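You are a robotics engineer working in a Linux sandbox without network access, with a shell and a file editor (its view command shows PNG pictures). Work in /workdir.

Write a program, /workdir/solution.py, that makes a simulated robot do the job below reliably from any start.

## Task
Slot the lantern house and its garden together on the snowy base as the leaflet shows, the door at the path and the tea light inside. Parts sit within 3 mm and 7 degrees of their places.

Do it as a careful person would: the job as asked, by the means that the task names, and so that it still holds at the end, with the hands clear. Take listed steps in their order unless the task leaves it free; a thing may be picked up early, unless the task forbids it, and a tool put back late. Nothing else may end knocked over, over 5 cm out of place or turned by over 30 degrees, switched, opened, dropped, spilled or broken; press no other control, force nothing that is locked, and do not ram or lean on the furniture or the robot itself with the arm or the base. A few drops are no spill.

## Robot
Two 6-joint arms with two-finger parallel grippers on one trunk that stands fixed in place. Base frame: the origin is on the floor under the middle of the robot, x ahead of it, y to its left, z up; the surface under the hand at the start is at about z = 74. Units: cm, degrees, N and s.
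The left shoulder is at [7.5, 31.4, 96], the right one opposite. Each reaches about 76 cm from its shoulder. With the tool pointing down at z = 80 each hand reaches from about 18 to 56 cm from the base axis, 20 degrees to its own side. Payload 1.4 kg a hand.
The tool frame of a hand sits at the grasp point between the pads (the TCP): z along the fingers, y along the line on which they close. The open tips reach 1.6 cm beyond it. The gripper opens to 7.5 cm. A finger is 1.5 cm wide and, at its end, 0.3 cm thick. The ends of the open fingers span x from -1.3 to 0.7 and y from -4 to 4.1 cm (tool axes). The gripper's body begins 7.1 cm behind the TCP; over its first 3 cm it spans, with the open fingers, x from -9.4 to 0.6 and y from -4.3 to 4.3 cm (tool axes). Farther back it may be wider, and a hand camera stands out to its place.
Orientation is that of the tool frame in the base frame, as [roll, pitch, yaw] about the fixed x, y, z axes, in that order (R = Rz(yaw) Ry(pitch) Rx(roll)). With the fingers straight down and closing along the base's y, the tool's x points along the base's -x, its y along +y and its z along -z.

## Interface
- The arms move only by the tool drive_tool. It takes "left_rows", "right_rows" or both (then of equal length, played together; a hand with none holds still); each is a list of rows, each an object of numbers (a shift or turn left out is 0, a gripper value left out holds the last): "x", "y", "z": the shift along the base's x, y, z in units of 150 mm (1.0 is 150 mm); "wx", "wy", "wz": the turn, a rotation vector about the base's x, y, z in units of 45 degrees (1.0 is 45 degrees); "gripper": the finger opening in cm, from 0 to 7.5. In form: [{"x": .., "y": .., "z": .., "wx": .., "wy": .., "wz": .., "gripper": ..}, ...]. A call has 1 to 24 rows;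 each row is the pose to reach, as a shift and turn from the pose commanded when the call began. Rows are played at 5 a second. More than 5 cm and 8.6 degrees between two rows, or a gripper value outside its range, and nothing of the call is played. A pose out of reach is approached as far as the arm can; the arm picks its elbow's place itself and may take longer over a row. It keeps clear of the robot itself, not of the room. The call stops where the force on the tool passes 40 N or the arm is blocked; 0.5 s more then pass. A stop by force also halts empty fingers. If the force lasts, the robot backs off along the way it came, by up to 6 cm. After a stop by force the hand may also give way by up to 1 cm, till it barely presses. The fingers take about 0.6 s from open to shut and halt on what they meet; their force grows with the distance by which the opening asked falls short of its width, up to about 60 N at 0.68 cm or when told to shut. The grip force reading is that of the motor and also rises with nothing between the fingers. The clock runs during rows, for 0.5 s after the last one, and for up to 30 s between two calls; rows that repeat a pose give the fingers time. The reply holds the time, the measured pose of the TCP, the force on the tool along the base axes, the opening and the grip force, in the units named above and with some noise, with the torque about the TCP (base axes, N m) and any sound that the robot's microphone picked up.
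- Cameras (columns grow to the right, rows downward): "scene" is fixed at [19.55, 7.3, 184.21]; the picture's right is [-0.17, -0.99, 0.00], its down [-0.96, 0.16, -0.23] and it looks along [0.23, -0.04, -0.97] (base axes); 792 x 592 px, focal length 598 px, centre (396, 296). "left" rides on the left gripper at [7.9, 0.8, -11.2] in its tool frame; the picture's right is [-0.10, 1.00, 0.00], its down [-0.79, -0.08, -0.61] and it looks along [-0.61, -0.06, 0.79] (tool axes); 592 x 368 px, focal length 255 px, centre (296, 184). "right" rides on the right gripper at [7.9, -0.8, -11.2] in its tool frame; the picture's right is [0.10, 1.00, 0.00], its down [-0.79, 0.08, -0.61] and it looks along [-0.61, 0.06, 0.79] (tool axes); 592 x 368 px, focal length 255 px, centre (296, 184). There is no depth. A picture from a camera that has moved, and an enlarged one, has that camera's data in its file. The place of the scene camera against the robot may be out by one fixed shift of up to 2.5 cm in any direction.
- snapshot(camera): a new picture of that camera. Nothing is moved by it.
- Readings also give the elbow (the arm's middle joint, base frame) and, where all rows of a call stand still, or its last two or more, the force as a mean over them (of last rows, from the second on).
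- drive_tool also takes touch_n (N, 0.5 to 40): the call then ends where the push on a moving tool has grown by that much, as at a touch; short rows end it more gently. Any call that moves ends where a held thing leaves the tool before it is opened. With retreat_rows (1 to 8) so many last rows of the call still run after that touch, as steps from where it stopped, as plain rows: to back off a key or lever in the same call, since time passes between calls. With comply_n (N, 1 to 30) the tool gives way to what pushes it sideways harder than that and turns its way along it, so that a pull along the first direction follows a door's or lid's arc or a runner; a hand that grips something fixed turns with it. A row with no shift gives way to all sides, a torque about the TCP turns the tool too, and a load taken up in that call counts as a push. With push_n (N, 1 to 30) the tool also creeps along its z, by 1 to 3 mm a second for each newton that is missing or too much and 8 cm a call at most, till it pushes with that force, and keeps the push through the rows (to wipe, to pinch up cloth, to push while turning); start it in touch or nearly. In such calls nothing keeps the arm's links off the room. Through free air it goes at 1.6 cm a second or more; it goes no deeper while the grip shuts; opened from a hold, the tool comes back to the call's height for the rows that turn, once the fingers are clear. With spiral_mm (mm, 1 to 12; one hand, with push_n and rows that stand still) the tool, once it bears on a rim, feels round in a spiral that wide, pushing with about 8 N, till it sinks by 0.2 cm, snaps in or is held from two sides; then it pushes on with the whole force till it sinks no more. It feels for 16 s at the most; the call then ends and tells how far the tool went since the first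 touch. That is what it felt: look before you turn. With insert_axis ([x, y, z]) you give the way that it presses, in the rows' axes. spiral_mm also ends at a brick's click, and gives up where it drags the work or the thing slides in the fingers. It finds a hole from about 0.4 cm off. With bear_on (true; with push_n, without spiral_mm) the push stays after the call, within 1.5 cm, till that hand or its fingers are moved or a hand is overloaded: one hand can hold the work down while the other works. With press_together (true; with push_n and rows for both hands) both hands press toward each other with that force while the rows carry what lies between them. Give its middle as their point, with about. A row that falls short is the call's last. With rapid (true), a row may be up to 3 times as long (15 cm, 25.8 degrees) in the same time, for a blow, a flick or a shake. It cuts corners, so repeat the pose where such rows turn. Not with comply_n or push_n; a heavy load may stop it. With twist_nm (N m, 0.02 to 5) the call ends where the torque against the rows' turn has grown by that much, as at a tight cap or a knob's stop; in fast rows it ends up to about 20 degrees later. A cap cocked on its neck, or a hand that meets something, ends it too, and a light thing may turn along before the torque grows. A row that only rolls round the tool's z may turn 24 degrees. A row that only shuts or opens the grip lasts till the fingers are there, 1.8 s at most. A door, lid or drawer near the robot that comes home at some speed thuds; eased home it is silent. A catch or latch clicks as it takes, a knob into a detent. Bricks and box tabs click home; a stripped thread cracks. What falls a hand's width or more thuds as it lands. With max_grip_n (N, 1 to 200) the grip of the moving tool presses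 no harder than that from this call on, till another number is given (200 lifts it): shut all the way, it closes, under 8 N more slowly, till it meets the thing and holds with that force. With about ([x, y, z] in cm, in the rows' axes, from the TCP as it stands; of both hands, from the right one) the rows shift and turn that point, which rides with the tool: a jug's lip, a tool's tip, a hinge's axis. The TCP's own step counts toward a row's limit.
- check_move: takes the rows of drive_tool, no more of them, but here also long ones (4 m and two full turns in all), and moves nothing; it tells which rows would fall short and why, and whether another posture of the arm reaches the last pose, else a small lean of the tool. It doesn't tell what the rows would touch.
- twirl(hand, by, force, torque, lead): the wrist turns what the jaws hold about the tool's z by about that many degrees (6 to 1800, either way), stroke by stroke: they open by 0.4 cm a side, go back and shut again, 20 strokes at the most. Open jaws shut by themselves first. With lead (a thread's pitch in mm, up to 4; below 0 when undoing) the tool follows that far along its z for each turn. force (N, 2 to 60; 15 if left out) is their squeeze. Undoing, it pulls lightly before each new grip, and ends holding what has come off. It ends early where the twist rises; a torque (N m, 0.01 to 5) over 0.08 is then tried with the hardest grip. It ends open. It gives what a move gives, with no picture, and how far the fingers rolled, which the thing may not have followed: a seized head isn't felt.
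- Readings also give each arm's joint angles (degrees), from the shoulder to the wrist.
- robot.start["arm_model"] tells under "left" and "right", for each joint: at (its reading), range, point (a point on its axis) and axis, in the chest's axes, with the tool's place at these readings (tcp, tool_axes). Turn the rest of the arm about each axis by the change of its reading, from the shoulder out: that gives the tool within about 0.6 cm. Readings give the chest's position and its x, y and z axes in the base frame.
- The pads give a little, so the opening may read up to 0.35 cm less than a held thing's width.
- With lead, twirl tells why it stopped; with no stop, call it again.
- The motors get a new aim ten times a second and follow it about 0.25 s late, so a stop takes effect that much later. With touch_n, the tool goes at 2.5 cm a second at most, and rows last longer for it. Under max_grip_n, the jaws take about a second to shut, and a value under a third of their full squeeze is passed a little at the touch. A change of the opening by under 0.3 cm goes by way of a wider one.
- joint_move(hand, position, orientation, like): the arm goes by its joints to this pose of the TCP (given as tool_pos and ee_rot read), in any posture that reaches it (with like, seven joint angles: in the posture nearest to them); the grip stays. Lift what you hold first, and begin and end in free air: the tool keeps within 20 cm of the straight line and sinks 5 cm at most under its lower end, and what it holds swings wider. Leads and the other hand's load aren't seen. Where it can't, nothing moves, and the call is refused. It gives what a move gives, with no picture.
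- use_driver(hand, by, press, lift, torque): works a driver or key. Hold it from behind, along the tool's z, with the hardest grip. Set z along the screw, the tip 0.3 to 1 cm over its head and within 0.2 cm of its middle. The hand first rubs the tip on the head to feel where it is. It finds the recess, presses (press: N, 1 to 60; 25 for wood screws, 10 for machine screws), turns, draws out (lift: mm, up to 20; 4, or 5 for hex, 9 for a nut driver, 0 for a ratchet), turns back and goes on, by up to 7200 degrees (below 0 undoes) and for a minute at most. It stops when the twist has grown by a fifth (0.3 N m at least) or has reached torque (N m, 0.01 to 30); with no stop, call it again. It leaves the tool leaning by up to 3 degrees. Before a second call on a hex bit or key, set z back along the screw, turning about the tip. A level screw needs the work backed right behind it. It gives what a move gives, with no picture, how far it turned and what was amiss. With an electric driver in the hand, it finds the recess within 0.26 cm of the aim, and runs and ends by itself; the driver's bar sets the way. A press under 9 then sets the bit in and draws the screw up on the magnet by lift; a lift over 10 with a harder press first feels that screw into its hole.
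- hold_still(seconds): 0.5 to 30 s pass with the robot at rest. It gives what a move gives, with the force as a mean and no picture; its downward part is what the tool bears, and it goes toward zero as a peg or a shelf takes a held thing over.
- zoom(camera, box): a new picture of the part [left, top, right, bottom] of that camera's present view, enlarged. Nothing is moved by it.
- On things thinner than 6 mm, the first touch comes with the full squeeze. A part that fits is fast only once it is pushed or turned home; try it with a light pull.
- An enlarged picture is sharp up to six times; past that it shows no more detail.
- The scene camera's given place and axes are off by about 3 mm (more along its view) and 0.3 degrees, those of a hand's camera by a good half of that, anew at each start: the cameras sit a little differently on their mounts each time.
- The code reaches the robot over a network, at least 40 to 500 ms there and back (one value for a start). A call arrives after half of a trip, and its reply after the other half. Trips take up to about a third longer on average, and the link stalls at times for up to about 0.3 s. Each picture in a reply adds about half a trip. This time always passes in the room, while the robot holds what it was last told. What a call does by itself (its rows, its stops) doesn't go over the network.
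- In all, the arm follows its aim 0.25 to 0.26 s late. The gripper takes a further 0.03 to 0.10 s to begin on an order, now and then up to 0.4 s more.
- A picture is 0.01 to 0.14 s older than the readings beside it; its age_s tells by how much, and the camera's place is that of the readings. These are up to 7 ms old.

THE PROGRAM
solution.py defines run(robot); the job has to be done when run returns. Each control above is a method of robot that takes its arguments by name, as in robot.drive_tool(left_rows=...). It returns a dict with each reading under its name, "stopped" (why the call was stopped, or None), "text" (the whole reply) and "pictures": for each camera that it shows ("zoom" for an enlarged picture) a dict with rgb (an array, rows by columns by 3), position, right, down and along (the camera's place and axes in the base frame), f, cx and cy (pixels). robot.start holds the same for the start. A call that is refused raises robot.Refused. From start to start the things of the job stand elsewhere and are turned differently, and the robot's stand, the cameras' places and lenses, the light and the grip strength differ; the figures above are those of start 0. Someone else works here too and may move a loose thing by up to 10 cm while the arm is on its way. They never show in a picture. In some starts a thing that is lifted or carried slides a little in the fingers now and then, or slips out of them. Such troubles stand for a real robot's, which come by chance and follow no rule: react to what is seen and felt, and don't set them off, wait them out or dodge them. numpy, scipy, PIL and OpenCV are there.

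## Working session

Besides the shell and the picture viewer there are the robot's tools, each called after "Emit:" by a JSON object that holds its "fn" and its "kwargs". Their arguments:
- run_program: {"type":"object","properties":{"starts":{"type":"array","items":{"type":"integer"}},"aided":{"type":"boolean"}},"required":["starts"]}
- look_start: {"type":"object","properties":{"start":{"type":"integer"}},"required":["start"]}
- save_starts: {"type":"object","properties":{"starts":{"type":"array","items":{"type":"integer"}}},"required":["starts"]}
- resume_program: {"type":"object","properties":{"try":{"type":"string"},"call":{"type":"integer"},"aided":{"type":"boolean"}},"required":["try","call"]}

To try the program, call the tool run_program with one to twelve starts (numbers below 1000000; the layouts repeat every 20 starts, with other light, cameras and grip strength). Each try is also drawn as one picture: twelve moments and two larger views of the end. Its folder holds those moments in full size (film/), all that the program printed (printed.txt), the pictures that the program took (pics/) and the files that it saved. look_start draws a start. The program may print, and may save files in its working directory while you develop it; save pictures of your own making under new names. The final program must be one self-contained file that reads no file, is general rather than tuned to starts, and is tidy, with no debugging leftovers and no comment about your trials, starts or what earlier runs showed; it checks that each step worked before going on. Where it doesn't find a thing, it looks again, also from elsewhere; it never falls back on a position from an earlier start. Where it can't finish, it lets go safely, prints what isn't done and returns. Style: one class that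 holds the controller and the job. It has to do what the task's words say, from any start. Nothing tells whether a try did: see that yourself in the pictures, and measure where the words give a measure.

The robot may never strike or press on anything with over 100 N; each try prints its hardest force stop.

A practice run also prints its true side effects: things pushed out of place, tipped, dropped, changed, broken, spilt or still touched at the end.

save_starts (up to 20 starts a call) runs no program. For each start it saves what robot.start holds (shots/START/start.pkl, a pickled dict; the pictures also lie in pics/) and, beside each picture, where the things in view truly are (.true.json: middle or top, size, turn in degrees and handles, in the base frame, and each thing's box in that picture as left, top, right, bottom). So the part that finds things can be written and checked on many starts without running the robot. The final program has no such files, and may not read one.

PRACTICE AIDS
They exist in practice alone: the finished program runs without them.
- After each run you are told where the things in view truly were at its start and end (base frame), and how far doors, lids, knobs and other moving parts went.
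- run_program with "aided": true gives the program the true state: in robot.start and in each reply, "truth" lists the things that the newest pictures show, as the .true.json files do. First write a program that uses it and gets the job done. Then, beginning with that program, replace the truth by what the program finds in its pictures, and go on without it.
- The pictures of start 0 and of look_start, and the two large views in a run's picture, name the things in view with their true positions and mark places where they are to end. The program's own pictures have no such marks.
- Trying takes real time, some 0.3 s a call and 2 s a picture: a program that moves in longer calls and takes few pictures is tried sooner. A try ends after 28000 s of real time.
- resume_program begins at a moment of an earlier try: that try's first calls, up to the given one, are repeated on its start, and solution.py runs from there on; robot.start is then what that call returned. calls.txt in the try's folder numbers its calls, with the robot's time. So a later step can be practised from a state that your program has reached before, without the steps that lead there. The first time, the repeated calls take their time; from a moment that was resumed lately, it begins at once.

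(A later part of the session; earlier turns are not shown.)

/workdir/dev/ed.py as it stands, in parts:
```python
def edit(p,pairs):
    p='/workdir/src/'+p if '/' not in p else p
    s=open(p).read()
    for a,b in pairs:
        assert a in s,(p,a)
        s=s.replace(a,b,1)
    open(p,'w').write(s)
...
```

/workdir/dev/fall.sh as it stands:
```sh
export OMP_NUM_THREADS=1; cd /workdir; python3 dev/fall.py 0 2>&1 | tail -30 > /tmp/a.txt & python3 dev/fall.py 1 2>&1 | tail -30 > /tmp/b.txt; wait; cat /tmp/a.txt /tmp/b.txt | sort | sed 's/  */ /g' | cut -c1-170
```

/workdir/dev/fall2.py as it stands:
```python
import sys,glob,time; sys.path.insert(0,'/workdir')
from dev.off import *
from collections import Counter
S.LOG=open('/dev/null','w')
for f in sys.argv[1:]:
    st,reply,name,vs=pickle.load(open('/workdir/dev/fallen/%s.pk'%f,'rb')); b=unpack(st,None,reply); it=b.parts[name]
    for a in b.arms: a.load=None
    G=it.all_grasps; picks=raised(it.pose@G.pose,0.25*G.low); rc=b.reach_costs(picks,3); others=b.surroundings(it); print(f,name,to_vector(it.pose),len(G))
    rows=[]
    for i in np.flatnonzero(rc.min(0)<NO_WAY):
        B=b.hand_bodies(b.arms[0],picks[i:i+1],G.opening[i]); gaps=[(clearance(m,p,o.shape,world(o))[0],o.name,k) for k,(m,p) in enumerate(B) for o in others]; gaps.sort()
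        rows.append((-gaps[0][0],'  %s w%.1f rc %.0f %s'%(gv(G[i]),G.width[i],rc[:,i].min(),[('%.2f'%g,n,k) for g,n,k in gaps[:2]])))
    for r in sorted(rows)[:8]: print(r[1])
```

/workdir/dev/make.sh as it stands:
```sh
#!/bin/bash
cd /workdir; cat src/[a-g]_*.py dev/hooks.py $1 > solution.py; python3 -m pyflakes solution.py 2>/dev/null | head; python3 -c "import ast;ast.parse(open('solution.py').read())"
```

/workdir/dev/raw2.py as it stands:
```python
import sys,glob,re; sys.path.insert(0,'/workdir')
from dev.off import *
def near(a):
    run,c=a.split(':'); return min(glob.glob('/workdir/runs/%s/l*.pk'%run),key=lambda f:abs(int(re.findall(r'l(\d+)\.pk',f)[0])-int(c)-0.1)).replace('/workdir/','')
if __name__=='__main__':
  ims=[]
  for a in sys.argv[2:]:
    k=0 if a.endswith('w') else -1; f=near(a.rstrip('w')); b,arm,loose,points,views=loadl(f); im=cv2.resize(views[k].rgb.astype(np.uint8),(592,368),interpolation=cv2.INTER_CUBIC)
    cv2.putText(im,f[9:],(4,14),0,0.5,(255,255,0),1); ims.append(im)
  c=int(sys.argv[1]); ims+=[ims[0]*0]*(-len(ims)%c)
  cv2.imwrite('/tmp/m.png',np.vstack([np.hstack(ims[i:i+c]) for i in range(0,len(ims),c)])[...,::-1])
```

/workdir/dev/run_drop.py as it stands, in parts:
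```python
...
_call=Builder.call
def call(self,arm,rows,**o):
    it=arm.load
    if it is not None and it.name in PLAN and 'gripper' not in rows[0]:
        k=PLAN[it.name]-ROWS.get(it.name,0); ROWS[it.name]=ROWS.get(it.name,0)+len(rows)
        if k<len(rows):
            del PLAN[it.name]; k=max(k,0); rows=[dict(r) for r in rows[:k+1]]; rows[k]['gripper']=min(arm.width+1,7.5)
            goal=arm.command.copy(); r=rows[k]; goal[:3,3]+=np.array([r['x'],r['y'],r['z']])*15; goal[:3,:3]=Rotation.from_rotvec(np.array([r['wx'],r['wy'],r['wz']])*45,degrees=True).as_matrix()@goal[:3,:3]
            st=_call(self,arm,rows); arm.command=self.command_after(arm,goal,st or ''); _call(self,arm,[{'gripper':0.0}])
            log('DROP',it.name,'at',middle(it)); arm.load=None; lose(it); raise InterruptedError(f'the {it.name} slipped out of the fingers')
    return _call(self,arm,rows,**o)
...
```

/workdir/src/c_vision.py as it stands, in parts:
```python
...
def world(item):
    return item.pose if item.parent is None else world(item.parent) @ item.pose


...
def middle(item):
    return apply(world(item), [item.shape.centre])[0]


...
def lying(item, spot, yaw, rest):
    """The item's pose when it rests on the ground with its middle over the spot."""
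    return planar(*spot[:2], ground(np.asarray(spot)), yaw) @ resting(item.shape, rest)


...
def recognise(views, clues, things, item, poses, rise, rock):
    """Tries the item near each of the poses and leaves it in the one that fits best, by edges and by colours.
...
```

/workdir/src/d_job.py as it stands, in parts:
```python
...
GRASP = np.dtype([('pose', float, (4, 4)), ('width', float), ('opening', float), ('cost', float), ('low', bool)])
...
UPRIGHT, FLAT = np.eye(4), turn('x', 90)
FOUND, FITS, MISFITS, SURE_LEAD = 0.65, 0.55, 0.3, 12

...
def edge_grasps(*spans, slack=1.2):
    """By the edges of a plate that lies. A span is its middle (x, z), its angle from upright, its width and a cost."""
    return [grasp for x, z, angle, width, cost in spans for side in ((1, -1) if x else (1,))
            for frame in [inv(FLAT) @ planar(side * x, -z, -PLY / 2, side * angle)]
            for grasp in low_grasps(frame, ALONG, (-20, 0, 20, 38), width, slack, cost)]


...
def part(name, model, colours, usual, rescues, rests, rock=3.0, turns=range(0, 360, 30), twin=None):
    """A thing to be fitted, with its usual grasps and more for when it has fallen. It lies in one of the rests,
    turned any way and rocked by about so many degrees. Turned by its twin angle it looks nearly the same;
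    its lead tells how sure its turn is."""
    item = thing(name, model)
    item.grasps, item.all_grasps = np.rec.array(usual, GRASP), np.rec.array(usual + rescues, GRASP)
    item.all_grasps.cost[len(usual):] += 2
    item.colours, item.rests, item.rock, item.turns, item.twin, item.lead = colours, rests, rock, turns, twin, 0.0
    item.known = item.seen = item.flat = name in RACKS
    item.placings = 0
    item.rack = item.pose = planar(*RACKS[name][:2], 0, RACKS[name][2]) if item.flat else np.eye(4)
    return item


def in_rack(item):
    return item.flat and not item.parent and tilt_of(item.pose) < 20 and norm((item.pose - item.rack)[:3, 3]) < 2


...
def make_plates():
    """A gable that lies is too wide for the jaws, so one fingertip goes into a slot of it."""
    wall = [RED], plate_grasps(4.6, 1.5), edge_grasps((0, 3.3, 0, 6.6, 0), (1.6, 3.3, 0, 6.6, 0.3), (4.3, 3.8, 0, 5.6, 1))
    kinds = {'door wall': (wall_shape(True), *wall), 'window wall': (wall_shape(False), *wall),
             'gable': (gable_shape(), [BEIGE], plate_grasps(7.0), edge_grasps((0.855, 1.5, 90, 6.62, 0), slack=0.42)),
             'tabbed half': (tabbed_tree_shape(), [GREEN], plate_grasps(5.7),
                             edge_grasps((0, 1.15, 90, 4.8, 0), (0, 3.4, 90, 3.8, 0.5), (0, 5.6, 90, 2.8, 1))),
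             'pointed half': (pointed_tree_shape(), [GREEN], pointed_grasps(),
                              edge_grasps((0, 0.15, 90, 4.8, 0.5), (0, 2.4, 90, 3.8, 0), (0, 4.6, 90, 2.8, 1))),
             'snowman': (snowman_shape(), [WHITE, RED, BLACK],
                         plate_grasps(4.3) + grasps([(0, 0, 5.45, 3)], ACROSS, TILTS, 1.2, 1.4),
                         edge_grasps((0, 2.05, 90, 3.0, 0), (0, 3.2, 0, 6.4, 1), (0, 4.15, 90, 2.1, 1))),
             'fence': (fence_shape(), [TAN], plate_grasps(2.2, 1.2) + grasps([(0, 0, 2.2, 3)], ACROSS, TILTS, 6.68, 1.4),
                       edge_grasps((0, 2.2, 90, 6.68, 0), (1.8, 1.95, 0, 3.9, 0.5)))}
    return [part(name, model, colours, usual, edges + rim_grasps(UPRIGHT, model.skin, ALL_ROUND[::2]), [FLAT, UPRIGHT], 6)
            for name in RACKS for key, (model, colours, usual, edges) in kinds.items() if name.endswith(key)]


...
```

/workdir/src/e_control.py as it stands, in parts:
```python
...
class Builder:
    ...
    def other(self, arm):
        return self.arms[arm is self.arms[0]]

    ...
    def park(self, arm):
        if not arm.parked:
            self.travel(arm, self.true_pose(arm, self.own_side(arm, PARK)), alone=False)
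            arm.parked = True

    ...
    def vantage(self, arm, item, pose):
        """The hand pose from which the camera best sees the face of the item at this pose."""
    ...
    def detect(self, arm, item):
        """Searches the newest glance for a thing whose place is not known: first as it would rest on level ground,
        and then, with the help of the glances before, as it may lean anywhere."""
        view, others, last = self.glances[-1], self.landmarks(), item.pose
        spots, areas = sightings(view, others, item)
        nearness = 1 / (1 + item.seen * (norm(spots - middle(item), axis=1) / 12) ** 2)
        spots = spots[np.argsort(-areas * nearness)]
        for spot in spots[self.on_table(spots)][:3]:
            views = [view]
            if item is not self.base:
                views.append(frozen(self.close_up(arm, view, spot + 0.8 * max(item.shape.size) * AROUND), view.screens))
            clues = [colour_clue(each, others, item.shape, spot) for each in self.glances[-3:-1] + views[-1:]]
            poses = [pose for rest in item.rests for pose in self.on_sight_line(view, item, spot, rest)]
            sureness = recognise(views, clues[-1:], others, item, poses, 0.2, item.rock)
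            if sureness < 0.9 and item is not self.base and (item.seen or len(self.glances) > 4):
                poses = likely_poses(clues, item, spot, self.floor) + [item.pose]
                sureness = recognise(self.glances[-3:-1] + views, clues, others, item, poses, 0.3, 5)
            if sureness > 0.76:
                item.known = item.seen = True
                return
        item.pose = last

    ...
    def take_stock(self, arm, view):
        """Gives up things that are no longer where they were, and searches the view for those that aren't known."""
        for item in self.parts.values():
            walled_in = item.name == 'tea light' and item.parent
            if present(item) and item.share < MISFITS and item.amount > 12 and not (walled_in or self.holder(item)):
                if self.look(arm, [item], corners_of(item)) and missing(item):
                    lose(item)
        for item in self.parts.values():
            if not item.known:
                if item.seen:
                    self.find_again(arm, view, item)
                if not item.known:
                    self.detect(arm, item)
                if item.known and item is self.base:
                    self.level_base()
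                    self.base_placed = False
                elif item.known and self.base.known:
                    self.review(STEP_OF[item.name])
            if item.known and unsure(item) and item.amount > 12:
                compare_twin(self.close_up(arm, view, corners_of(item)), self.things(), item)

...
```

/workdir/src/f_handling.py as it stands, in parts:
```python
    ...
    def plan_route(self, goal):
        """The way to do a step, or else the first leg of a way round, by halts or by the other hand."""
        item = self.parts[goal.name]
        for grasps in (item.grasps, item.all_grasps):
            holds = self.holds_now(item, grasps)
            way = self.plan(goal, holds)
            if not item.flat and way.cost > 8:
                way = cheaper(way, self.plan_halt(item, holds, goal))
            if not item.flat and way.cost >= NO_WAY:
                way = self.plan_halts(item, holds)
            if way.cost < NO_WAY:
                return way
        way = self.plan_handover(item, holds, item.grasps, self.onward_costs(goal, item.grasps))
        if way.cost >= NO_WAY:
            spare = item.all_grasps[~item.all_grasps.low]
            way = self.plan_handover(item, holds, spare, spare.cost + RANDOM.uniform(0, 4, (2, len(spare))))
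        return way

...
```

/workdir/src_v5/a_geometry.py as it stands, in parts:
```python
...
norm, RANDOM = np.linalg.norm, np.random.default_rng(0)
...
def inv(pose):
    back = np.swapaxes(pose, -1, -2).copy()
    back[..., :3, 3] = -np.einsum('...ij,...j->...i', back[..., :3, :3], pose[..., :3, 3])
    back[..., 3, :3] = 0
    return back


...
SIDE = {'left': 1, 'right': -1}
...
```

```bash
cd /workdir && python3 - <<'E'
import sys; sys.path.insert(0,'dev')
from ed import *
edit('d_job.py',[("""    item.grasps, item.all_grasps = np.rec.array(usual, GRASP), np.rec.array(usual + rescues, GRASP)
    item.all_grasps.cost[len(usual):] += 2
""","""    more = usual + [(pose, width, opening, cost + 2, low) for pose, width, opening, cost, low in rescues]
    tight = [(pose, width, width + TIGHT, cost + 4, low) for pose, width, opening, cost, low in more if opening > width + TIGHT]
    item.grasps, item.all_grasps = np.rec.array(usual, GRASP), np.rec.array(more + tight, GRASP)
"""),
("FOUND, FITS, MISFITS, SURE_LEAD = 0.65, 0.55, 0.3, 12","FOUND, FITS, MISFITS, SURE_LEAD, TIGHT = 0.65, 0.55, 0.3, 12, 0.6"),
("edge_grasps((0, 3.3, 0, 6.6, 0), (1.6, 3.3, 0, 6.6, 0.3), (4.3, 3.8, 0, 5.6, 1))","edge_grasps((0, 3.3, 0, 6.6, 0), (1.6, 3.3, 0, 6.6, 0.3), (3, 3.8, 0, 5.6, 0.6), (4.3, 3.8, 0, 5.6, 1))"),
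])
edit('e_control.py',[("sureness = recognise(self.glances[-3:-1] + views, clues, others, item, poses, 0.3, 5)","sureness = max(sureness, recognise(self.glances[-3:-1] + views, clues, others, item, poses, 0.3, 5))"),
("""        for item in self.parts.values():
            side = np.sign((inv(self.trunk.pose) @ world(item))[1, 3])
            for arm in sorted(self.arms, key=lambda each: -side * SIDE[each.hand]):
                if item.seen and not item.known:
                    self.park(self.other(arm))
                    yield arm, self.vantage(arm, item, lying(item, middle(item), 0, item.rests[0]))
""","""        for item in self.parts.values():
            side = np.sign((inv(self.trunk.pose) @ world(item))[1, 3])
            for arm in sorted(self.arms, key=lambda each: -side * SIDE[each.hand]):
                if item.seen and not item.known:
                    self.park(self.other(arm))
                    guess = lying(item, middle(item), RANDOM.uniform(0, 360), RANDOM.choice(item.rests))
                    yield arm, self.vantage(arm, item, guess)
""")])
E
bash dev/make.sh; bash dev/fall.sh
```

```text
_start72_004 fence [5.01 8.83 2.25] tilt 1 holds [48 12] 0.5 base left [ 0. 0. 2.2 0. -10. 0. ] w 0.3 0s
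_start72_279 second gable [ -9.1 -21.94 5.51] tilt 1 holds [16 24] 0.8 base right [ 0. 0. 7. 0. -10. 0.] w 0.3 0s
_start72_548 first tabbed half [4.84 4.21 1.75] tilt 63 holds [0 0] 1000.0 1s
_start72_672 second tabbed half [-5.09 26.04 0.53] tilt 96 holds [14 0] 7.5 HANDOVER left [ 0. 0.22 0.77 -54.34 54.34 77.6 ] w 4.8 1s
_start73_187 window wall [-3.78 21.41 2.47] tilt 58 holds [0 0] 1000.0 1s
_start73_499 snowman [ 3.33 16.67 1.51] tilt 122 holds [0 0] 1000.0 0s
_start75_083 tea light [ 2.21 -14.02 1.67] tilt 1 holds [0 2] 3.1 base right [-0. 0. 0.7 0. -0. 90. ] w 3.6 1s
_start75_328 second gable [ -8.97 -21.69 4.6 ] tilt 0 holds [16 18] 0.9 base right [ 0. 0. 7. 0. -10. 0.] w 0.3 0s
_start75_428 roof [ 3.04 -17.73 3.45] tilt 0 holds [40 88] 0.9 base right [ -0.3 0. 5.4 15.69 -0. 179.32] w 0.3 0s
_start75_642 second tabbed half [ 7.05 -2.61 0. ] tilt 90 holds [21 2] 8.3 HANDOVER right [ 0. 0.22 0.77 -54.34 54.34 77.6 ] w 4.8 1s
_start76_165 door wall [-8.89 10.32 1.25] tilt 104 holds [12 0] 9.9 HANDOVER left [ -4.3 0.01 3.8 0. 127.28 127.28] w 5.6 2s
_start76_397 second gable [ -6.93 -25.72 2.24] tilt 65 holds [ 1 16] 4.9 base right [ 0. 0. 7. 0. -30. 0.] w 0.3 0s
_start76_637 second tabbed half [-13.34 -0.35 4.72] tilt 0 holds [2 2] 1.0 base left [ 0. 0. 5.7 0. -20. 0. ] w 0.3 0s
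_start78_069 chimney [-10.58 -39.33 0.89] tilt 1 holds [ 0 77] 0.7 roof right [ 0. 0. 2.3 0. -10. 0. ] w 2.6 0s
_start79_238 first gable [ -8.85 -19.14 4.57] tilt 35 holds [0 2] 20.5 HANDOVER right [ -3.59 0. 3.11 -46.59 -0. 173.87] w 0.3 2s
_start79_372 second gable [ 3. -21.24 0.12] tilt 89 holds [2 9] 7.2 HANDOVER right [ -0.85 0.22 1.12 -54.34 54.34 77.6 ] w 6.6 1s
_start79_557 second tabbed half [-5.02 26.06 0.62] tilt 98 holds [9 0] 9.1 HANDOVER left [ 0. 0.01 1.15 -69.28 69.28 69.28] w 4.8 1s
```

```bash
cd /workdir && export OMP_NUM_THREADS=1; sed -i "s/w%.1f rc/w%.1f o%.1f rc/; s/G.width\[i\],rc/G.width[i],G.opening[i],rc/" dev/fall2.py; python3 dev/fall2.py 025_start73_187 025_start79_238 025_start73_499| sed 's/  */ /g' | tail -40; python3 dev/raw2.py 2 025_start73:187w 025_start73:189 025_start79:238w 025_start79:240
```

```text
025_start73_187 window wall [-6.6 21.42 0.76 44.59 46.26 79.39] 340
 [ -1.22 0.22 3.3 -89. -15.69 15.69] w6.6 o7.2 rc 2 [('0.07', 'board', 1), ('0.35', 'first tabbed half', 2)]
 [ -1.6 0.01 3.3 -90. -0. 0. ] w6.6 o7.2 rc 2 [('0.05', 'board', 1), ('0.25', 'first tabbed half', 2)]
 [ -1.22 0.22 3.3 -89. -15.69 15.69] w6.6 o7.5 rc 2 [('0.04', 'board', 1), ('0.38', 'first tabbed half', 2)]
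 [ -1.98 0.38 3.3 36.28 105.38 105.38] w6.6 o7.5 rc 2 [('0.03', 'board', 2), ('0.07', 'first tabbed half', 1)]
 [ 0.38 0.22 3.3 -89. -15.69 15.69] w6.6 o7.2 rc 1 [('0.02', 'board', 1), ('1.32', 'second tabbed half', 2)]
 [ -1.6 0.01 3.3 -90. -0. 0. ] w6.6 o7.5 rc 2 [('0.01', 'board', 1), ('0.27', 'first tabbed half', 2)]
 [ 0.38 0.38 3.3 -86.39 -29.75 29.75] w6.6 o7.2 rc 2 [('0.01', 'board', 1), ('0.58', 'door wall', 0)]
 [ 0. 0.01 3.3 -90. -0. 0. ] w6.6 o7.2 rc 2 [('0.01', 'board', 1), ('0.29', 'second tabbed half', 2)]
025_start79_238 first gable [ -8.85 -16.44 0.84 0.05 55.44 -171.24] 188
 [ -3.59 0. 3.11 -46.59 -0. 173.87] w0.3 o0.9 rc 3 [('0.68', 'first pointed half', 0), ('0.69', 'second gable', 2)]
 [ -3.59 0. 3.11 -46.59 -0. 173.87] w0.3 o1.7 rc 3 [('0.55', 'second gable', 2), ('0.68', 'first pointed half', 0)]
 [ 0. 0. 7. 0. -0. 180.] w0.3 o1.7 rc 1 [('-0.10', 'second gable', 2), ('0.22', 'second gable', 1)]
 [ 2.4 0. 5.6 0. -0. 180. ] w0.3 o1.7 rc 2 [('-0.12', 'second gable', 2), ('0.27', 'second gable', 1)]
 [ 0. 0. 7. 0. -0. 180.] w0.3 o0.9 rc 1 [('-0.12', 'second gable', 1), ('-0.09', 'second gable', 2)]
 [ 0.42 0. 7.59 -46.59 -0. 173.87] w0.3 o0.9 rc 3 [('-0.13', 'second gable', 2), ('0.02', 'second gable', 1)]
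 [ 0. 0. 7. 15.69 -0. 179.32] w0.3 o0.9 rc 3 [('-0.13', 'second gable', 2), ('-0.10', 'second gable', 1)]
 [ 0. 0. 7.6 0. -0. 180. ] w0.3 o1.7 rc 1 [('-0.14', 'second gable', 2), ('0.20', 'second gable', 1)]
025_start73_499 snowman [ 6.04 16.62 3.21 -76.15 -101.96 40.98] 248
```

View /tmp/m.png

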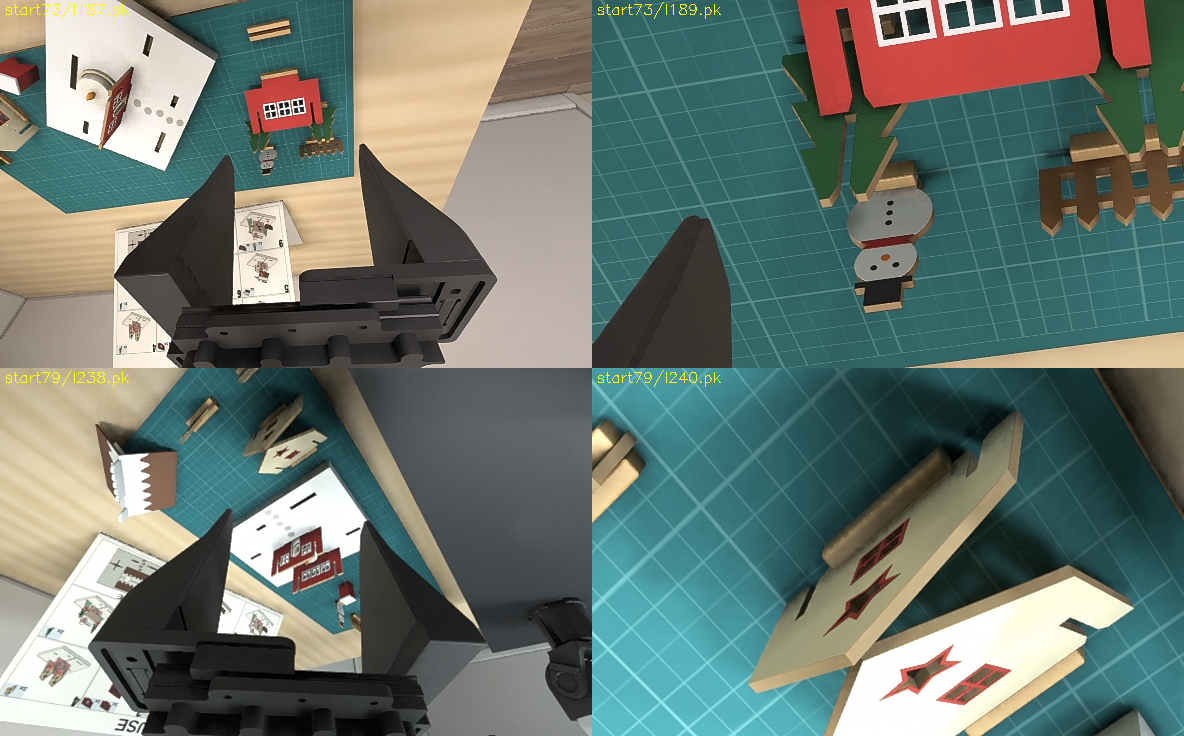

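```bash
cd /workdir && python3 - <<'E'
import sys; sys.path.insert(0,'dev')
from ed import *
edit('d_job.py',[
("edge_grasps((0, 3.3, 0, 6.6, 0), (1.6, 3.3, 0, 6.6, 0.3), (3, 3.8, 0, 5.6, 0.6), (4.3, 3.8, 0, 5.6, 1))","edge_grasps(\n        (0, 3.3, 0, 6.6, 0), (1.6, 3.3, 0, 6.6, 0.3), (3.1, 3.8, 0, 5.6, 0.6), (4.3, 3.8, 0, 5.6, 1), (0, 0.22, 90, 4.8, 2))"),
("(-20, 0, 20, 38), width","(-20, 0, 20, 38, 55), width"),
("(0, 5.6, 90, 2.8, 1))),","(0, 5.6, 90, 2.8, 1), (0, 0.22, 90, 2.4, 2))),"),
("(1.8, 1.95, 0, 3.9, 0.5))","(1.8, 1.95, 0, 3.9, 0.5), (0, 0.22, 90, 4.4, 2))"),
])
edit('f_handling.py',[("            if not item.flat and way.cost > 8:\n","            if way.cost > (20 if item.flat else 8) and not in_rack(item):\n")])
edit('/workdir/dev/run_drop.py',[("_call(self,arm,[{'gripper':0.0}])","_call(self,arm,[{'x':0.0}]*5); _call(self,arm,[{'gripper':0.0}])")])
E
bash dev/make.sh; bash dev/fall.sh | grep -E "187|238|499|548|165"; bash dev/pa.sh | tail -22
```

```text
_start72_548 first tabbed half [4.84 4.21 1.75] tilt 63 holds [0 0] 1000.0 1s
_start73_187 window wall [-3.78 21.41 2.47] tilt 58 holds [6 0] 11.1 HANDOVER left [ 0. 0.22 -0.16 -54.34 -54.34 -77.6 ] w 4.8 2s
_start73_499 snowman [ 3.33 16.67 1.51] tilt 122 holds [0 0] 1000.0 0s
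_start76_165 door wall [-8.89 10.32 1.25] tilt 104 holds [22 4] 11.3 HANDOVER left [ -4.3 0.01 3.8 0. 127.28 127.28] w 5.6 3s
_start79_238 first gable [ -8.85 -19.14 4.57] tilt 35 holds [0 2] 10.3 board right [ -3.59 0. 3.11 -46.59 -0. 173.87] w 0.3 0s
0 base l (-8 -2 135) [tea l l12] l2.7 l0.6 l0.6 r1.1 r1.1 l2.9 [chimn r10] r3.6 l0.9 l1.1 r3.3 r4.7 l0.9 l0.8 28s
1 base r (-8 0 135) l3.9 l0.7 l0.6 r0.8 r0.8 r1.1 l1.1 l0.9 l1.2 r2.1 r3.5 l0.8 l0.7 21s
2 base l (-4 0 135) l2.0 l0.9 l0.7 r0.8 r0.8 r1.1 r1.6 l0.8 l1.1 r2.1 r3.0 l0.9 l0.7 31s
3 base l (0 -6 -15) l2.3 l4.0 l0.9 l0.9 l1.2 r1.6 r1.2 l1.2 l0.8 r2.2 r4.0 l0.7 l0.5 24s
4 base l (-8 0 120) l2.5 l0.7 l0.6 r1.0 r1.1 r1.3 l1.1 l0.8 l1.0 r2.3 r4.9 l0.8 l0.8 23s
5 base l (-8 -2 -90) [tea l l7] r3.1 l0.7 l0.8 l1.2 r1.1 r1.6 r1.6 l1.2 l0.9 r5.8 r3.2 l0.9 l0.7 26s
6 [roof r1] base l (-6 -4 -15) l2.1 l0.8 l0.6 l0.9 r1.2 r1.7 l4.0 l1.2 l0.8 r2.4 r3.6 l0.7 l0.6 32s
7 base l (-8 -2 90) l2.0 l0.8 l0.6 l0.8 l0.9 r4.3 r1.0 l0.6 l1.0 r2.1 l3.0 l0.6 l0.6 20s
8 base l (-6 2 -120) l4.2 l0.6 l0.6 l0.8 l0.8 r2.9 l1.1 l0.6 l0.6 l3.8 l3.2 l0.6 l0.6 25s
9 [chimn l3] base l (-8 0 105) l3.2 l0.7 l0.7 r1.1 r1.6 r5.3 l2.7 l1.0 l1.1 r3.3 r7.3 l4.3 l2.2 47s
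10 base l (-6 0 75) l2.1 l0.9 l0.6 l0.7 l0.8 r0.9 [chimn r3] l0.8 l0.5 l0.6 r2.0 l2.8 l0.6 l0.5 25s
11 l2.0 l0.8 l0.6 l0.8 l0.9 r0.9 r1.1 l0.7 l1.1 l4.8 r2.2 l0.6 l0.5 11s
12 base r (-4 -4 180) l2.0 l0.9 l0.7 r0.9 r0.8 r0.8 [chimn r10] r6.6 l0.9 l1.0 r2.4 r2.3 l0.7 l0.6 31s
13 base r (-8 2 135) l3.1 l0.6 l0.6 r1.0 r1.0 r1.8 l1.0 l7.3 l1.1 r3.2 r3.4 l1.0 l1.0 26s
14 base l (-8 0 135) l3.4 l0.7 l0.6 r0.8 r0.8 r1.9 [chimn r8] r6.7 l0.9 l1.1 r2.1 r2.5 l0.9 l0.7 30s
15 base l (-6 -2 -75) l2.0 l0.9 l0.7 l0.9 r1.0 r1.1 l0.9 l1.1 l0.7 r4.1 r3.2 l0.6 l0.5 24s
16 l2.2 l0.7 l0.7 l1.2 r1.0 r1.1 l2.5 l0.9 l1.1 r5.1 r2.3 l0.7 l0.6 11s
17 base l (-8 0 75) [chimn l13] l3.0 l0.6 l0.6 l1.1 l1.7 [roof r6] l3.4 r2.5 l0.8 l0.8 r3.8 l7.2 l7.5 l3.7 42s
18 [chimn r1] base l (-8 0 105) l2.5 l0.7 l0.6 r0.9 r1.0 r1.1 r1.3 l3.5 l1.0 r2.1 r4.7 l1.2 l1.2 40s
19 base l (0 -6 -60) l1.9 l1.8 l1.0 l0.9 r1.0 r1.1 l0.9 l1.2 l0.8 r3.5 r3.8 l0.6 l0.5 32s
```

```bash
cd /workdir && bash dev/make.sh dev/run_drop.py; rm -rf runs/00[2-9]_* runs/01[0-9]_*; df -h /workdir | tail -1
```

```text
/dev/vda        252G  5.8G   76G   8% /
```

Emit:
{"fn": "run_program", "kwargs": {"starts": [80,81,84,89,74,77], "aided": true}}

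```text
start 80: the program ran to its end; ended at 1578 s after 846 calls; force stops 0; side effects: lantern back on the floor; picture: runs/026_start80/film.png
truly, at the start (base frame, cm): snowy base middle [55.8, 13.0, 76.2], turned -102.0 degrees; battery tea light middle [65.5, 37.3, 76.3], turned -38.0 degrees; door wall middle [37.5, 33.5, 78.2], turned -90.0 degrees; window wall middle [43.0, 33.5, 78.2], turned -90.0 degrees; gable wall middle [40.5, -4.5, 79.5], turned 0.0 degrees; gable wall middle [40.5, -9.7, 79.5], turned 0.0 degrees; folded roof middle [37.7, -22.7, 77.9], turned 98.0 degrees; chimney middle [67.6, -13.5, 75.3], turned -64.0 degrees; tabbed tree half middle [48.5, 38.0, 78.8], turned -90.0 degrees; pointed tree half middle [38.5, -15.2, 79.0], turned 0.0 degrees; tabbed tree half middle [48.5, 29.5, 78.8], turned -90.0 degrees; pointed tree half middle [47.0, -15.2, 79.0], turned 0.0 degrees; picket fence middle [54.5, 37.5, 76.8], turned -90.0 degrees; snowman middle [54.5, 29.0, 78.1], turned -90.0 degrees
truly, at the end (base frame, cm): snowy base middle [41.0, 10.5, 76.2], turned 136.0 degrees; battery tea light middle [65.5, 37.3, 76.3], turned -38.0 degrees; door wall middle [41.2, 10.6, 79.4], turned 136.0 degrees; window wall middle [19.7, 11.7, 0.1], turned 154.0 degrees; gable wall middle [40.5, -4.5, 79.5], turned 0.0 degrees; gable wall middle [40.5, -9.7, 79.5], turned 0.0 degrees; folded roof middle [37.7, -22.7, 77.9], turned 98.0 degrees; chimney middle [67.6, -13.5, 75.3], turned -64.0 degrees; tabbed tree half middle [35.9, 17.2, 80.0], turned 136.0 degrees; pointed tree half middle [35.9, 17.2, 81.2], turned 46.0 degrees; tabbed tree half middle [44.5, 2.1, 80.0], turned -44.0 degrees; pointed tree half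 middle [44.5, 2.1, 81.2], turned 45.0 degrees; picket fence middle [48.7, 10.9, 78.1], turned 135.0 degrees; snowman middle [42.7, 16.5, 79.3], turned 136.0 degrees
the tea light was not found; looking round
the tea light was not found; looking round
the tea light was not found; looking round
the tea light was not found; looking round
GIVEUP tea light
the window wall slipped out of the fingers; looking round
the window wall is not where it was; looking round
the window wall is not where it was; looking round
the window wall is not where it was; looking round
the window wall is not where it was; looking round
GIVEUP window wall
undone []

start 81: the program ran to its end; ended at 2400 s after 1266 calls; force stops 0; side effects: tree foot on the floor; picture: runs/026_start81/film.png
truly, at the start (base frame, cm): snowy base middle [47.6, -0.2, 76.2], turned 177.0 degrees; battery tea light middle [61.5, 29.2, 76.3], turned 117.0 degrees; door wall middle [33.4, 24.3, 78.2], turned -91.0 degrees; window wall middle [38.9, 24.3, 78.2], turned -91.0 degrees; gable wall middle [35.9, -13.7, 79.5], turned -1.0 degrees; gable wall middle [35.8, -18.9, 79.5], turned -1.0 degrees; folded roof middle [52.0, -25.3, 78.3], turned 92.0 degrees; chimney middle [56.1, 11.8, 76.9], turned 30.0 degrees; tabbed tree half middle [44.4, 28.7, 78.8], turned -91.0 degrees; pointed tree half middle [33.8, -24.4, 79.0], turned -1.0 degrees; tabbed tree half middle [44.3, 20.2, 78.8], turned -91.0 degrees; pointed tree half middle [42.3, -24.5, 79.0], turned -1.0 degrees; picket fence middle [50.4, 28.1, 76.8], turned -91.0 degrees; snowman middle [50.3, 19.7, 78.1], turned -91.0 degrees
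truly, at the end (base frame, cm): snowy base middle [36.8, 2.5, 76.2], turned 120.0 degrees; battery tea light middle [61.6, 29.2, 76.2], turned 117.0 degrees; door wall middle [37.1, 2.6, 79.4], turned -60.0 degrees; window wall middle [32.3, -0.2, 79.4], turned -60.0 degrees; gable wall middle [36.5, -1.9, 81.7], turned 30.0 degrees; folded roof middle [34.7, 1.2, 85.1], turned 120.0 degrees; chimney middle [33.7, 2.9, 87.7], turned -60.0 degrees; tabbed tree half middle [39.6, 8.0, 1.8], turned 152.0 degrees; pointed tree half middle [33.8, -24.4, 79.0], turned -1.0 degrees; tabbed tree half middle [38.0, -6.4, 80.0], turned -60.0 degrees; pointed tree half middle [38.0, -6.4, 81.2], turned 30.0 degrees; picket fence middle [44.5, 1.0, 78.1], turned -60.0 degrees; snowman middle [40.2, 8.0, 79.3], turned 120.0 degrees
the tea light was not found; looking round
the tea light was not found; looking round
the tea light was not found; looking round
the tea light was not found; looking round
GIVEUP tea light
the window wall slipped out of the fingers; looking round
the first tabbed half slipped out of the fingers; looking round
the second tabbed half slipped out of the fingers; looking round
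the second tabbed half was not found; looking round
the second tabbed half was not found; looking round
the second tabbed half was not found; looking round
the second tabbed half was not found; looking round
GIVEUP second tabbed half
undone []

start 84: the program ran to its end; ended at 1393 s after 936 calls; force stops 0; side effects: none; picture: runs/026_start84/film.png
truly, at the start (base frame, cm): snowy base middle [43.5, 9.4, 76.2], turned 94.0 degrees; battery tea light middle [58.0, 12.1, 76.6], turned -76.0 degrees; door wall middle [36.2, 29.3, 78.2], turned -91.0 degrees; window wall middle [41.7, 29.2, 78.2], turned -91.0 degrees; gable wall middle [38.4, -8.8, 79.5], turned -1.0 degrees; gable wall middle [38.3, -14.0, 79.5], turned -1.0 degrees; folded roof middle [44.1, -28.6, 77.9], turned -128.0 degrees; chimney middle [58.6, 18.1, 76.9], turned -43.0 degrees; tabbed tree half middle [47.3, 33.5, 78.8], turned -91.0 degrees; pointed tree half middle [36.2, -19.4, 79.0], turned -1.0 degrees; tabbed tree half middle [47.1, 25.0, 78.8], turned -91.0 degrees; pointed tree half middle [44.7, -19.6, 79.0], turned -1.0 degrees; picket fence middle [53.3, 32.9, 76.8], turned -91.0 degrees; snowman middle [53.1, 24.4, 78.1], turned -91.0 degrees; teal project board middle [47.7, 7.5, 74.9], turned -91.0 degrees
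truly, at the end (base frame, cm): snowy base middle [39.6, 7.6, 76.2], turned 119.0 degrees; door wall middle [39.9, 7.7, 79.4], turned -61.0 degrees; window wall middle [35.0, 5.0, 79.4], turned 119.0 degrees; gable wall middle [39.2, 3.2, 81.7], turned 29.0 degrees; gable wall middle [35.8, 9.6, 81.7], turned 29.0 degrees; folded roof middle [37.5, 6.3, 85.1], turned 119.0 degrees; chimney middle [36.5, 8.1, 87.7], turned -61.0 degrees; tabbed tree half middle [36.8, 15.5, 80.0], turned 119.0 degrees; pointed tree half middle [36.8, 15.5, 81.2], turned 29.0 degrees; tabbed tree half middle [40.5, -1.3, 80.0], turned -61.0 degrees; pointed tree half middle [40.5, -1.3, 81.2], turned -152.0 degrees; picket fence middle [47.2, 5.8, 78.1], turned 118.0 degrees; snowman middle [43.1, 12.9, 79.3], turned 119.0 degrees
the window wall slipped out of the fingers; looking round
the first tabbed half slipped out of the fingers; looking round
the first pointed half slipped out of the fingers; looking round
the fence slipped out of the fingers; looking round
the fence is not where it was; looking round
the fence is not where it was; looking round
the fence is not where it was; looking round
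undone []

start 89: the program ran to its end; ended at 1643 s after 768 calls; force stops 0; side effects: none; picture: runs/026_start89/film.png
truly, at the start (base frame, cm): snowy base middle [62.0, 10.7, 76.2], turned 91.0 degrees; battery tea light middle [64.4, 37.6, 76.6], turned 113.0 degrees; door wall middle [40.1, 29.4, 78.2], turned -86.0 degrees; window wall middle [45.6, 29.7, 78.2], turned -86.0 degrees; gable wall middle [45.4, -8.4, 79.5], turned 4.0 degrees; gable wall middle [45.8, -13.6, 79.5], turned 4.0 degrees; folded roof middle [63.8, -10.9, 78.3], turned 104.0 degrees; chimney middle [44.8, 20.5, 76.9], turned -23.0 degrees; tabbed tree half middle [50.8, 34.6, 78.8], turned -86.0 degrees; pointed tree half middle [44.1, -19.2, 79.0], turned 4.0 degrees; tabbed tree half middle [51.3, 26.1, 78.8], turned -86.0 degrees; pointed tree half middle [52.6, -18.6, 79.0], turned 4.0 degrees; picket fence middle [56.8, 34.4, 76.8], turned -86.0 degrees; snowman middle [57.3, 26.0, 78.1], turned -86.0 degrees
truly, at the end (base frame, cm): snowy base middle [45.0, 7.9, 76.2], turned 139.0 degrees; battery tea light middle [64.3, 37.6, 76.6], turned 113.0 degrees; door wall middle [40.0, 29.3, 78.2], turned -86.0 degrees; window wall middle [41.5, 3.9, 79.4], turned -41.0 degrees; gable wall middle [45.4, -8.4, 79.5], turned 4.0 degrees; gable wall middle [45.7, -13.6, 79.5], turned 4.0 degrees; folded roof middle [63.8, -10.9, 78.3], turned 104.0 degrees; chimney middle [71.0, 28.9, 75.1], turned -34.0 degrees; tabbed tree half middle [39.6, 14.3, 80.0], turned 139.0 degrees; pointed tree half middle [39.6, 14.3, 81.2], turned 48.0 degrees; tabbed tree half middle [49.0, -0.1, 80.0], turned -41.0 degrees; pointed tree half middle [49.0,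 -0.1, 81.2], turned 48.0 degrees; picket fence middle [52.7, 8.8, 78.1], turned -41.0 degrees; snowman middle [57.2, 25.9, 78.1], turned -86.0 degrees
the chimney slipped out of the fingers; looking round
the left camera did not find its bearings; looking round
the left camera did not find its bearings; looking round
the left camera did not find its bearings; looking round
GIVEUP tea light
the left camera did not find its bearings; looking round
the left camera did not find its bearings; looking round
the left camera did not find its bearings; looking round
the left camera did not find its bearings; looking round
GIVEUP door wall
the left camera did not find its bearings; looking round
the base is not where it was; looking round
the second pointed half slipped out of the fingers; looking round
the fingers missed the snowman; looking round
the fingers missed the snowman; looking round
the fingers missed the snowman; looking round
the fingers missed the snowman; looking round
the fingers missed the snowman; looking round
GIVEUP snowman
undone []

start 74: the program ran to its end; ended at 3160 s after 1513 calls; force stops 0; side effects: none; picture: runs/026_start74/film.png
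truly, at the start (base frame, cm): snowy base middle [50.7, 1.9, 76.2], turned 115.0 degrees; battery tea light middle [61.0, 26.7, 76.2], turned -100.0 degrees; door wall middle [32.5, 23.5, 78.2], turned -90.0 degrees; window wall middle [38.0, 23.5, 78.2], turned -90.0 degrees; gable wall middle [35.5, -14.5, 79.5], turned 0.0 degrees; gable wall middle [35.5, -19.7, 79.5], turned 0.0 degrees; folded roof middle [60.3, -26.5, 77.9], turned -15.0 degrees; chimney middle [38.6, -32.5, 75.3], turned -162.0 degrees; tabbed tree half middle [43.5, 28.0, 78.8], turned -90.0 degrees; pointed tree half middle [33.5, -25.2, 79.0], turned 0.0 degrees; tabbed tree half middle [43.5, 19.5, 78.8], turned -90.0 degrees; pointed tree half middle [42.0, -25.2, 79.0], turned 0.0 degrees; picket fence middle [49.5, 27.5, 76.8], turned -90.0 degrees; snowman middle [49.5, 19.0, 78.1], turned -90.0 degrees; teal project board middle [44.5, 2.0, 74.9], turned -90.0 degrees
truly, at the end (base frame, cm): snowy base middle [34.7, -0.9, 76.2], turned 103.0 degrees; battery tea light middle [60.6, 26.9, 75.7], turned -111.0 degrees; door wall middle [35.0, -0.8, 79.4], turned 103.0 degrees; window wall middle [29.6, -2.1, 79.4], turned -77.0 degrees; gable wall middle [33.2, -4.9, 81.7], turned 13.0 degrees; gable wall middle [31.5, 2.1, 81.7], turned 14.0 degrees; folded roof middle [32.3, -1.4, 85.1], turned 103.0 degrees; chimney middle [31.9, 0.6, 87.7], turned -77.0 degrees; tabbed tree half middle [34.0, 7.5, 80.0], turned 103.0 degrees; pointed tree half middle [34.0, 7.5, 81.2], turned -167.0 degrees; tabbed tree half middle [33.3, -9.8, 80.0], turned -77.0 degrees; pointed tree half middle [33.3, -9.8, 81.2], turned 14.0 degrees; picket fence middle [41.6, -4.6, 78.1], turned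 104.0 degrees; snowman middle [39.5, 3.4, 79.3], turned 103.0 degrees
the tea light was not found; looking round
the tea light was not found; looking round
the tea light was not found; looking round
the tea light was not found; looking round
GIVEUP tea light
the left camera did not find its bearings; looking round
the door wall slipped out of the fingers; looking round
the second gable slipped out of the fingers; looking round
the roof slipped out of the fingers; looking round
the second gable was not found; looking round
the second gable was not found; looking round
the chimney slipped out of the fingers; looking round
the snowman slipped out of the fingers; looking round
the fingers missed the snowman; looking round
the fingers missed the snowman; looking round
undone []

start 77: the program ran to its end; ended at 3259 s after 1729 calls; force stops 0; side effects: none; picture: runs/026_start77/film.png
truly, at the start (base frame, cm): snowy base middle [52.1, 9.0, 76.2], turned 93.0 degrees; battery tea light middle [64.0, 22.3, 76.6], turned 35.0 degrees; door wall middle [40.3, 33.4, 78.2], turned -88.0 degrees; window wall middle [45.8, 33.7, 78.2], turned -88.0 degrees; gable wall middle [44.9, -4.4, 79.5], turned 2.0 degrees; gable wall middle [45.1, -9.6, 79.5], turned 2.0 degrees; folded roof middle [63.0, -17.5, 77.9], turned -147.0 degrees; chimney middle [70.7, 7.1, 76.0], turned 136.0 degrees; tabbed tree half middle [51.1, 38.4, 78.8], turned -88.0 degrees; pointed tree half middle [43.3, -15.2, 79.0], turned 2.0 degrees; tabbed tree half middle [51.5, 29.9, 78.8], turned -88.0 degrees; pointed tree half middle [51.8, -14.8, 79.0], turned 2.0 degrees; picket fence middle [57.2, 38.1, 76.8], turned -88.0 degrees; snowman middle [57.5, 29.6, 78.1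], turned -88.0 degrees
truly, at the end (base frame, cm): snowy base middle [45.2, 10.1, 76.2], turned 78.0 degrees; door wall middle [45.5, 10.0, 79.4], turned 78.0 degrees; window wall middle [40.0, 11.1, 79.4], turned 78.0 degrees; gable wall middle [41.9, 7.0, 81.7], turned -12.0 degrees; gable wall middle [43.5, 14.1, 81.7], turned -12.0 degrees; folded roof middle [42.7, 10.3, 85.2], turned 77.0 degrees; chimney middle [43.1, 12.3, 87.7], turned 77.0 degrees; tabbed tree half middle [59.3, 50.3, 74.1], turned -33.0 degrees; pointed tree half middle [43.3, -15.3, 79.0], turned 2.0 degrees; tabbed tree half middle [40.0, 2.7, 80.0], turned 78.0 degrees; pointed tree half middle [40.0, 2.7, 81.2], turned -12.0 degrees; picket fence middle [49.8, 3.8, 78.1], turned 78.0 degrees; snowman middle [57.5, 29.5, 78.1], turned -88.0 degrees
the tea light slipped out of the fingers; looking round
the first gable slipped out of the fingers; looking round
the fingers missed the first gable; looking round
the fingers missed the chimney; looking round
the second tabbed half did not go in; looking round
the second tabbed half did not go in; looking round
the second tabbed half did not go in; looking round
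the second tabbed half did not go in; looking round
the second tabbed half did not go in; looking round
GIVEUP second tabbed half
the first pointed half slipped out of the fingers; looking round
the snowman is not where it was; looking round
the snowman is not where it was; looking round
the snowman is not where it was; looking round
the snowman is not where it was; looking round
the snowman is not where it was; looking round
GIVEUP snowman
undone []
```

```bash
cd /workdir; for s in 80 81 74; do echo == $s; grep "recognise tea light" runs/026_start$s/log.txt | sed 's/  */ /g' | awk '{print}' | grep -E "err \[ ?-?0\.[0-9]+ ?-?0\." | cut -c1-150 | head -8; grep -c "recognise tea light" runs/026_start$s/log.txt; done
```

```text
== 80
 62 c19 recognise tea light 2 [15.48 25.18 1.82] 0.65/118 sure 0.63 err [-0.52 -0.12 0.42] yaw -1.9/-38.0 tilt 27.3/29 0.2s
 98 c33 recognise tea light 2 [15.78 25.17 1.69] 0.63/146 sure 0.60 err [-0.22 -0.13 0.29] yaw -8.5/-38.0 tilt 27.6/29 0.4s
 113 c39 recognise tea light 2 [15.57 24.52 1.84] 0.66/108 sure 0.60 err [-0.43 -0.78 0.44] yaw -11.1/-38.0 tilt 27.4/29 0.2s
 244 c59 recognise tea light 4 [15.32 24.74 2.01] 0.72/94 sure 0.67 err [-0.68 -0.56 0.61] yaw -7.3/-38.0 tilt 27.4/29 3.8s
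 304 c69 recognise tea light 2 [15.53 25.15 1.81] 0.68/123 sure 0.66 err [-0.47 -0.15 0.41] yaw 10.7/-38.0 tilt 27.2/29 0.5s
 336 c81 recognise tea light 2 [15.67 25.13 1.79] 0.54/148 sure 0.51 err [-0.33 -0.17 0.39] yaw -17.6/-38.0 tilt 27.7/29 0.6s
 352 c87 recognise tea light 2 [15.66 24.66 1.72] 0.63/118 sure 0.61 err [-0.34 -0.64 0.32] yaw -5.2/-38.0 tilt 27.5/29 0.3s
 472 c106 recognise tea light 2 [15.36 24.74 1.97] 0.61/99 sure 0.57 err [-0.64 -0.56 0.57] yaw 6.1/-38.0 tilt 27.4/29 0.3s
180
== 81
 93 c33 recognise tea light 2 [16. 26.67 1.54] 0.51/141 sure 0.44 err [-0.04 -0.09 0.14] yaw -9.3/117.8 tilt 25.0/26 0.2s
 126 c45 recognise tea light 2 [15.73 26.68 1.71] 0.55/256 sure 0.50 err [-0.31 -0.08 0.31] yaw -4.5/117.8 tilt 25.2/26 0.4s
 132 c45 recognise tea light 4 [15.97 26.69 1.48] 0.59/286 sure 0.57 err [-0.07 -0.07 0.08] yaw -80.6/117.8 tilt 25.0/26 2.5s
 213 c57 recognise tea light 2 [15.53 26.27 1.95] 0.59/100 sure 0.50 err [-0.51 -0.49 0.55] yaw -17.1/117.8 tilt 24.9/26 0.5s
 219 c57 recognise tea light 4 [16.05 26.67 1.45] 0.69/150 sure 0.65 err [ 0.02 -0.09 0.05] yaw 74.4/117.8 tilt 24.8/26 1.5s
 345 c81 recognise tea light 2 [15.9 26.64 1.65] 0.51/142 sure 0.44 err [-0.13 -0.12 0.25] yaw -4.7/117.8 tilt 25.2/26 0.3s
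 378 c93 recognise tea light 2 [15.63 26.67 1.8 ] 0.53/246 sure 0.46 err [-0.41 -0.09 0.4 ] yaw 11.3/117.8 tilt 25.2/26 0.4s
 389 c93 recognise tea light 4 [16.07 26.71 1.37] 0.59/282 sure 0.56 err [ 0.04 -0.05 -0.03] yaw 10.7/117.8 tilt 24.9/26 4.4s
180
== 74
 124 c35 recognise tea light 2 [16.19 24.66 1.73] 0.55/112 sure 0.52 err [-0.31 -0.04 0.43] yaw 2.7/-100.0 tilt 19.1/20 0.2s
 140 c41 recognise tea light 2 [16.12 23.99 1.78] 0.56/115 sure 0.49 err [-0.38 -0.71 0.48] yaw -12.3/-100.0 tilt 19.0/20 0.2s
 166 c48 recognise tea light 2 [16.73 24.69 1.04] 0.56/219 sure 0.51 err [ 0.23 -0.01 -0.26] yaw 19.8/-100.0 tilt 18.9/20 0.3s
 171 c48 recognise tea light 4 [16.59 24.7 1.18] 0.52/231 sure 0.49 err [ 0.09 0. -0.12] yaw 18.8/-100.0 tilt 19.0/20 1.9s
 256 c60 recognise tea light 2 [15.76 24.25 2.03] 0.54/100 sure 0.47 err [-0.74 -0.45 0.73] yaw 3.5/-100.0 tilt 19.5/20 0.3s
 264 c60 recognise tea light 4 [16.45 24.7 1.35] 0.64/147 sure 0.66 err [-0.05 0. 0.05] yaw 23.4/-100.0 tilt 19.1/20 3.3s
 371 c83 recognise tea light 2 [16.68 24.67 1.11] 0.51/111 sure 0.49 err [ 0.18 -0.03 -0.19] yaw -0.4/-100.0 tilt 19.0/20 0.5s
 388 c89 recognise tea light 2 [16.2 24.09 1.71] 0.59/113 sure 0.51 err [-0.3 -0.61 0.41] yaw 3.1/-100.0 tilt 19.2/20 0.3s
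180
```

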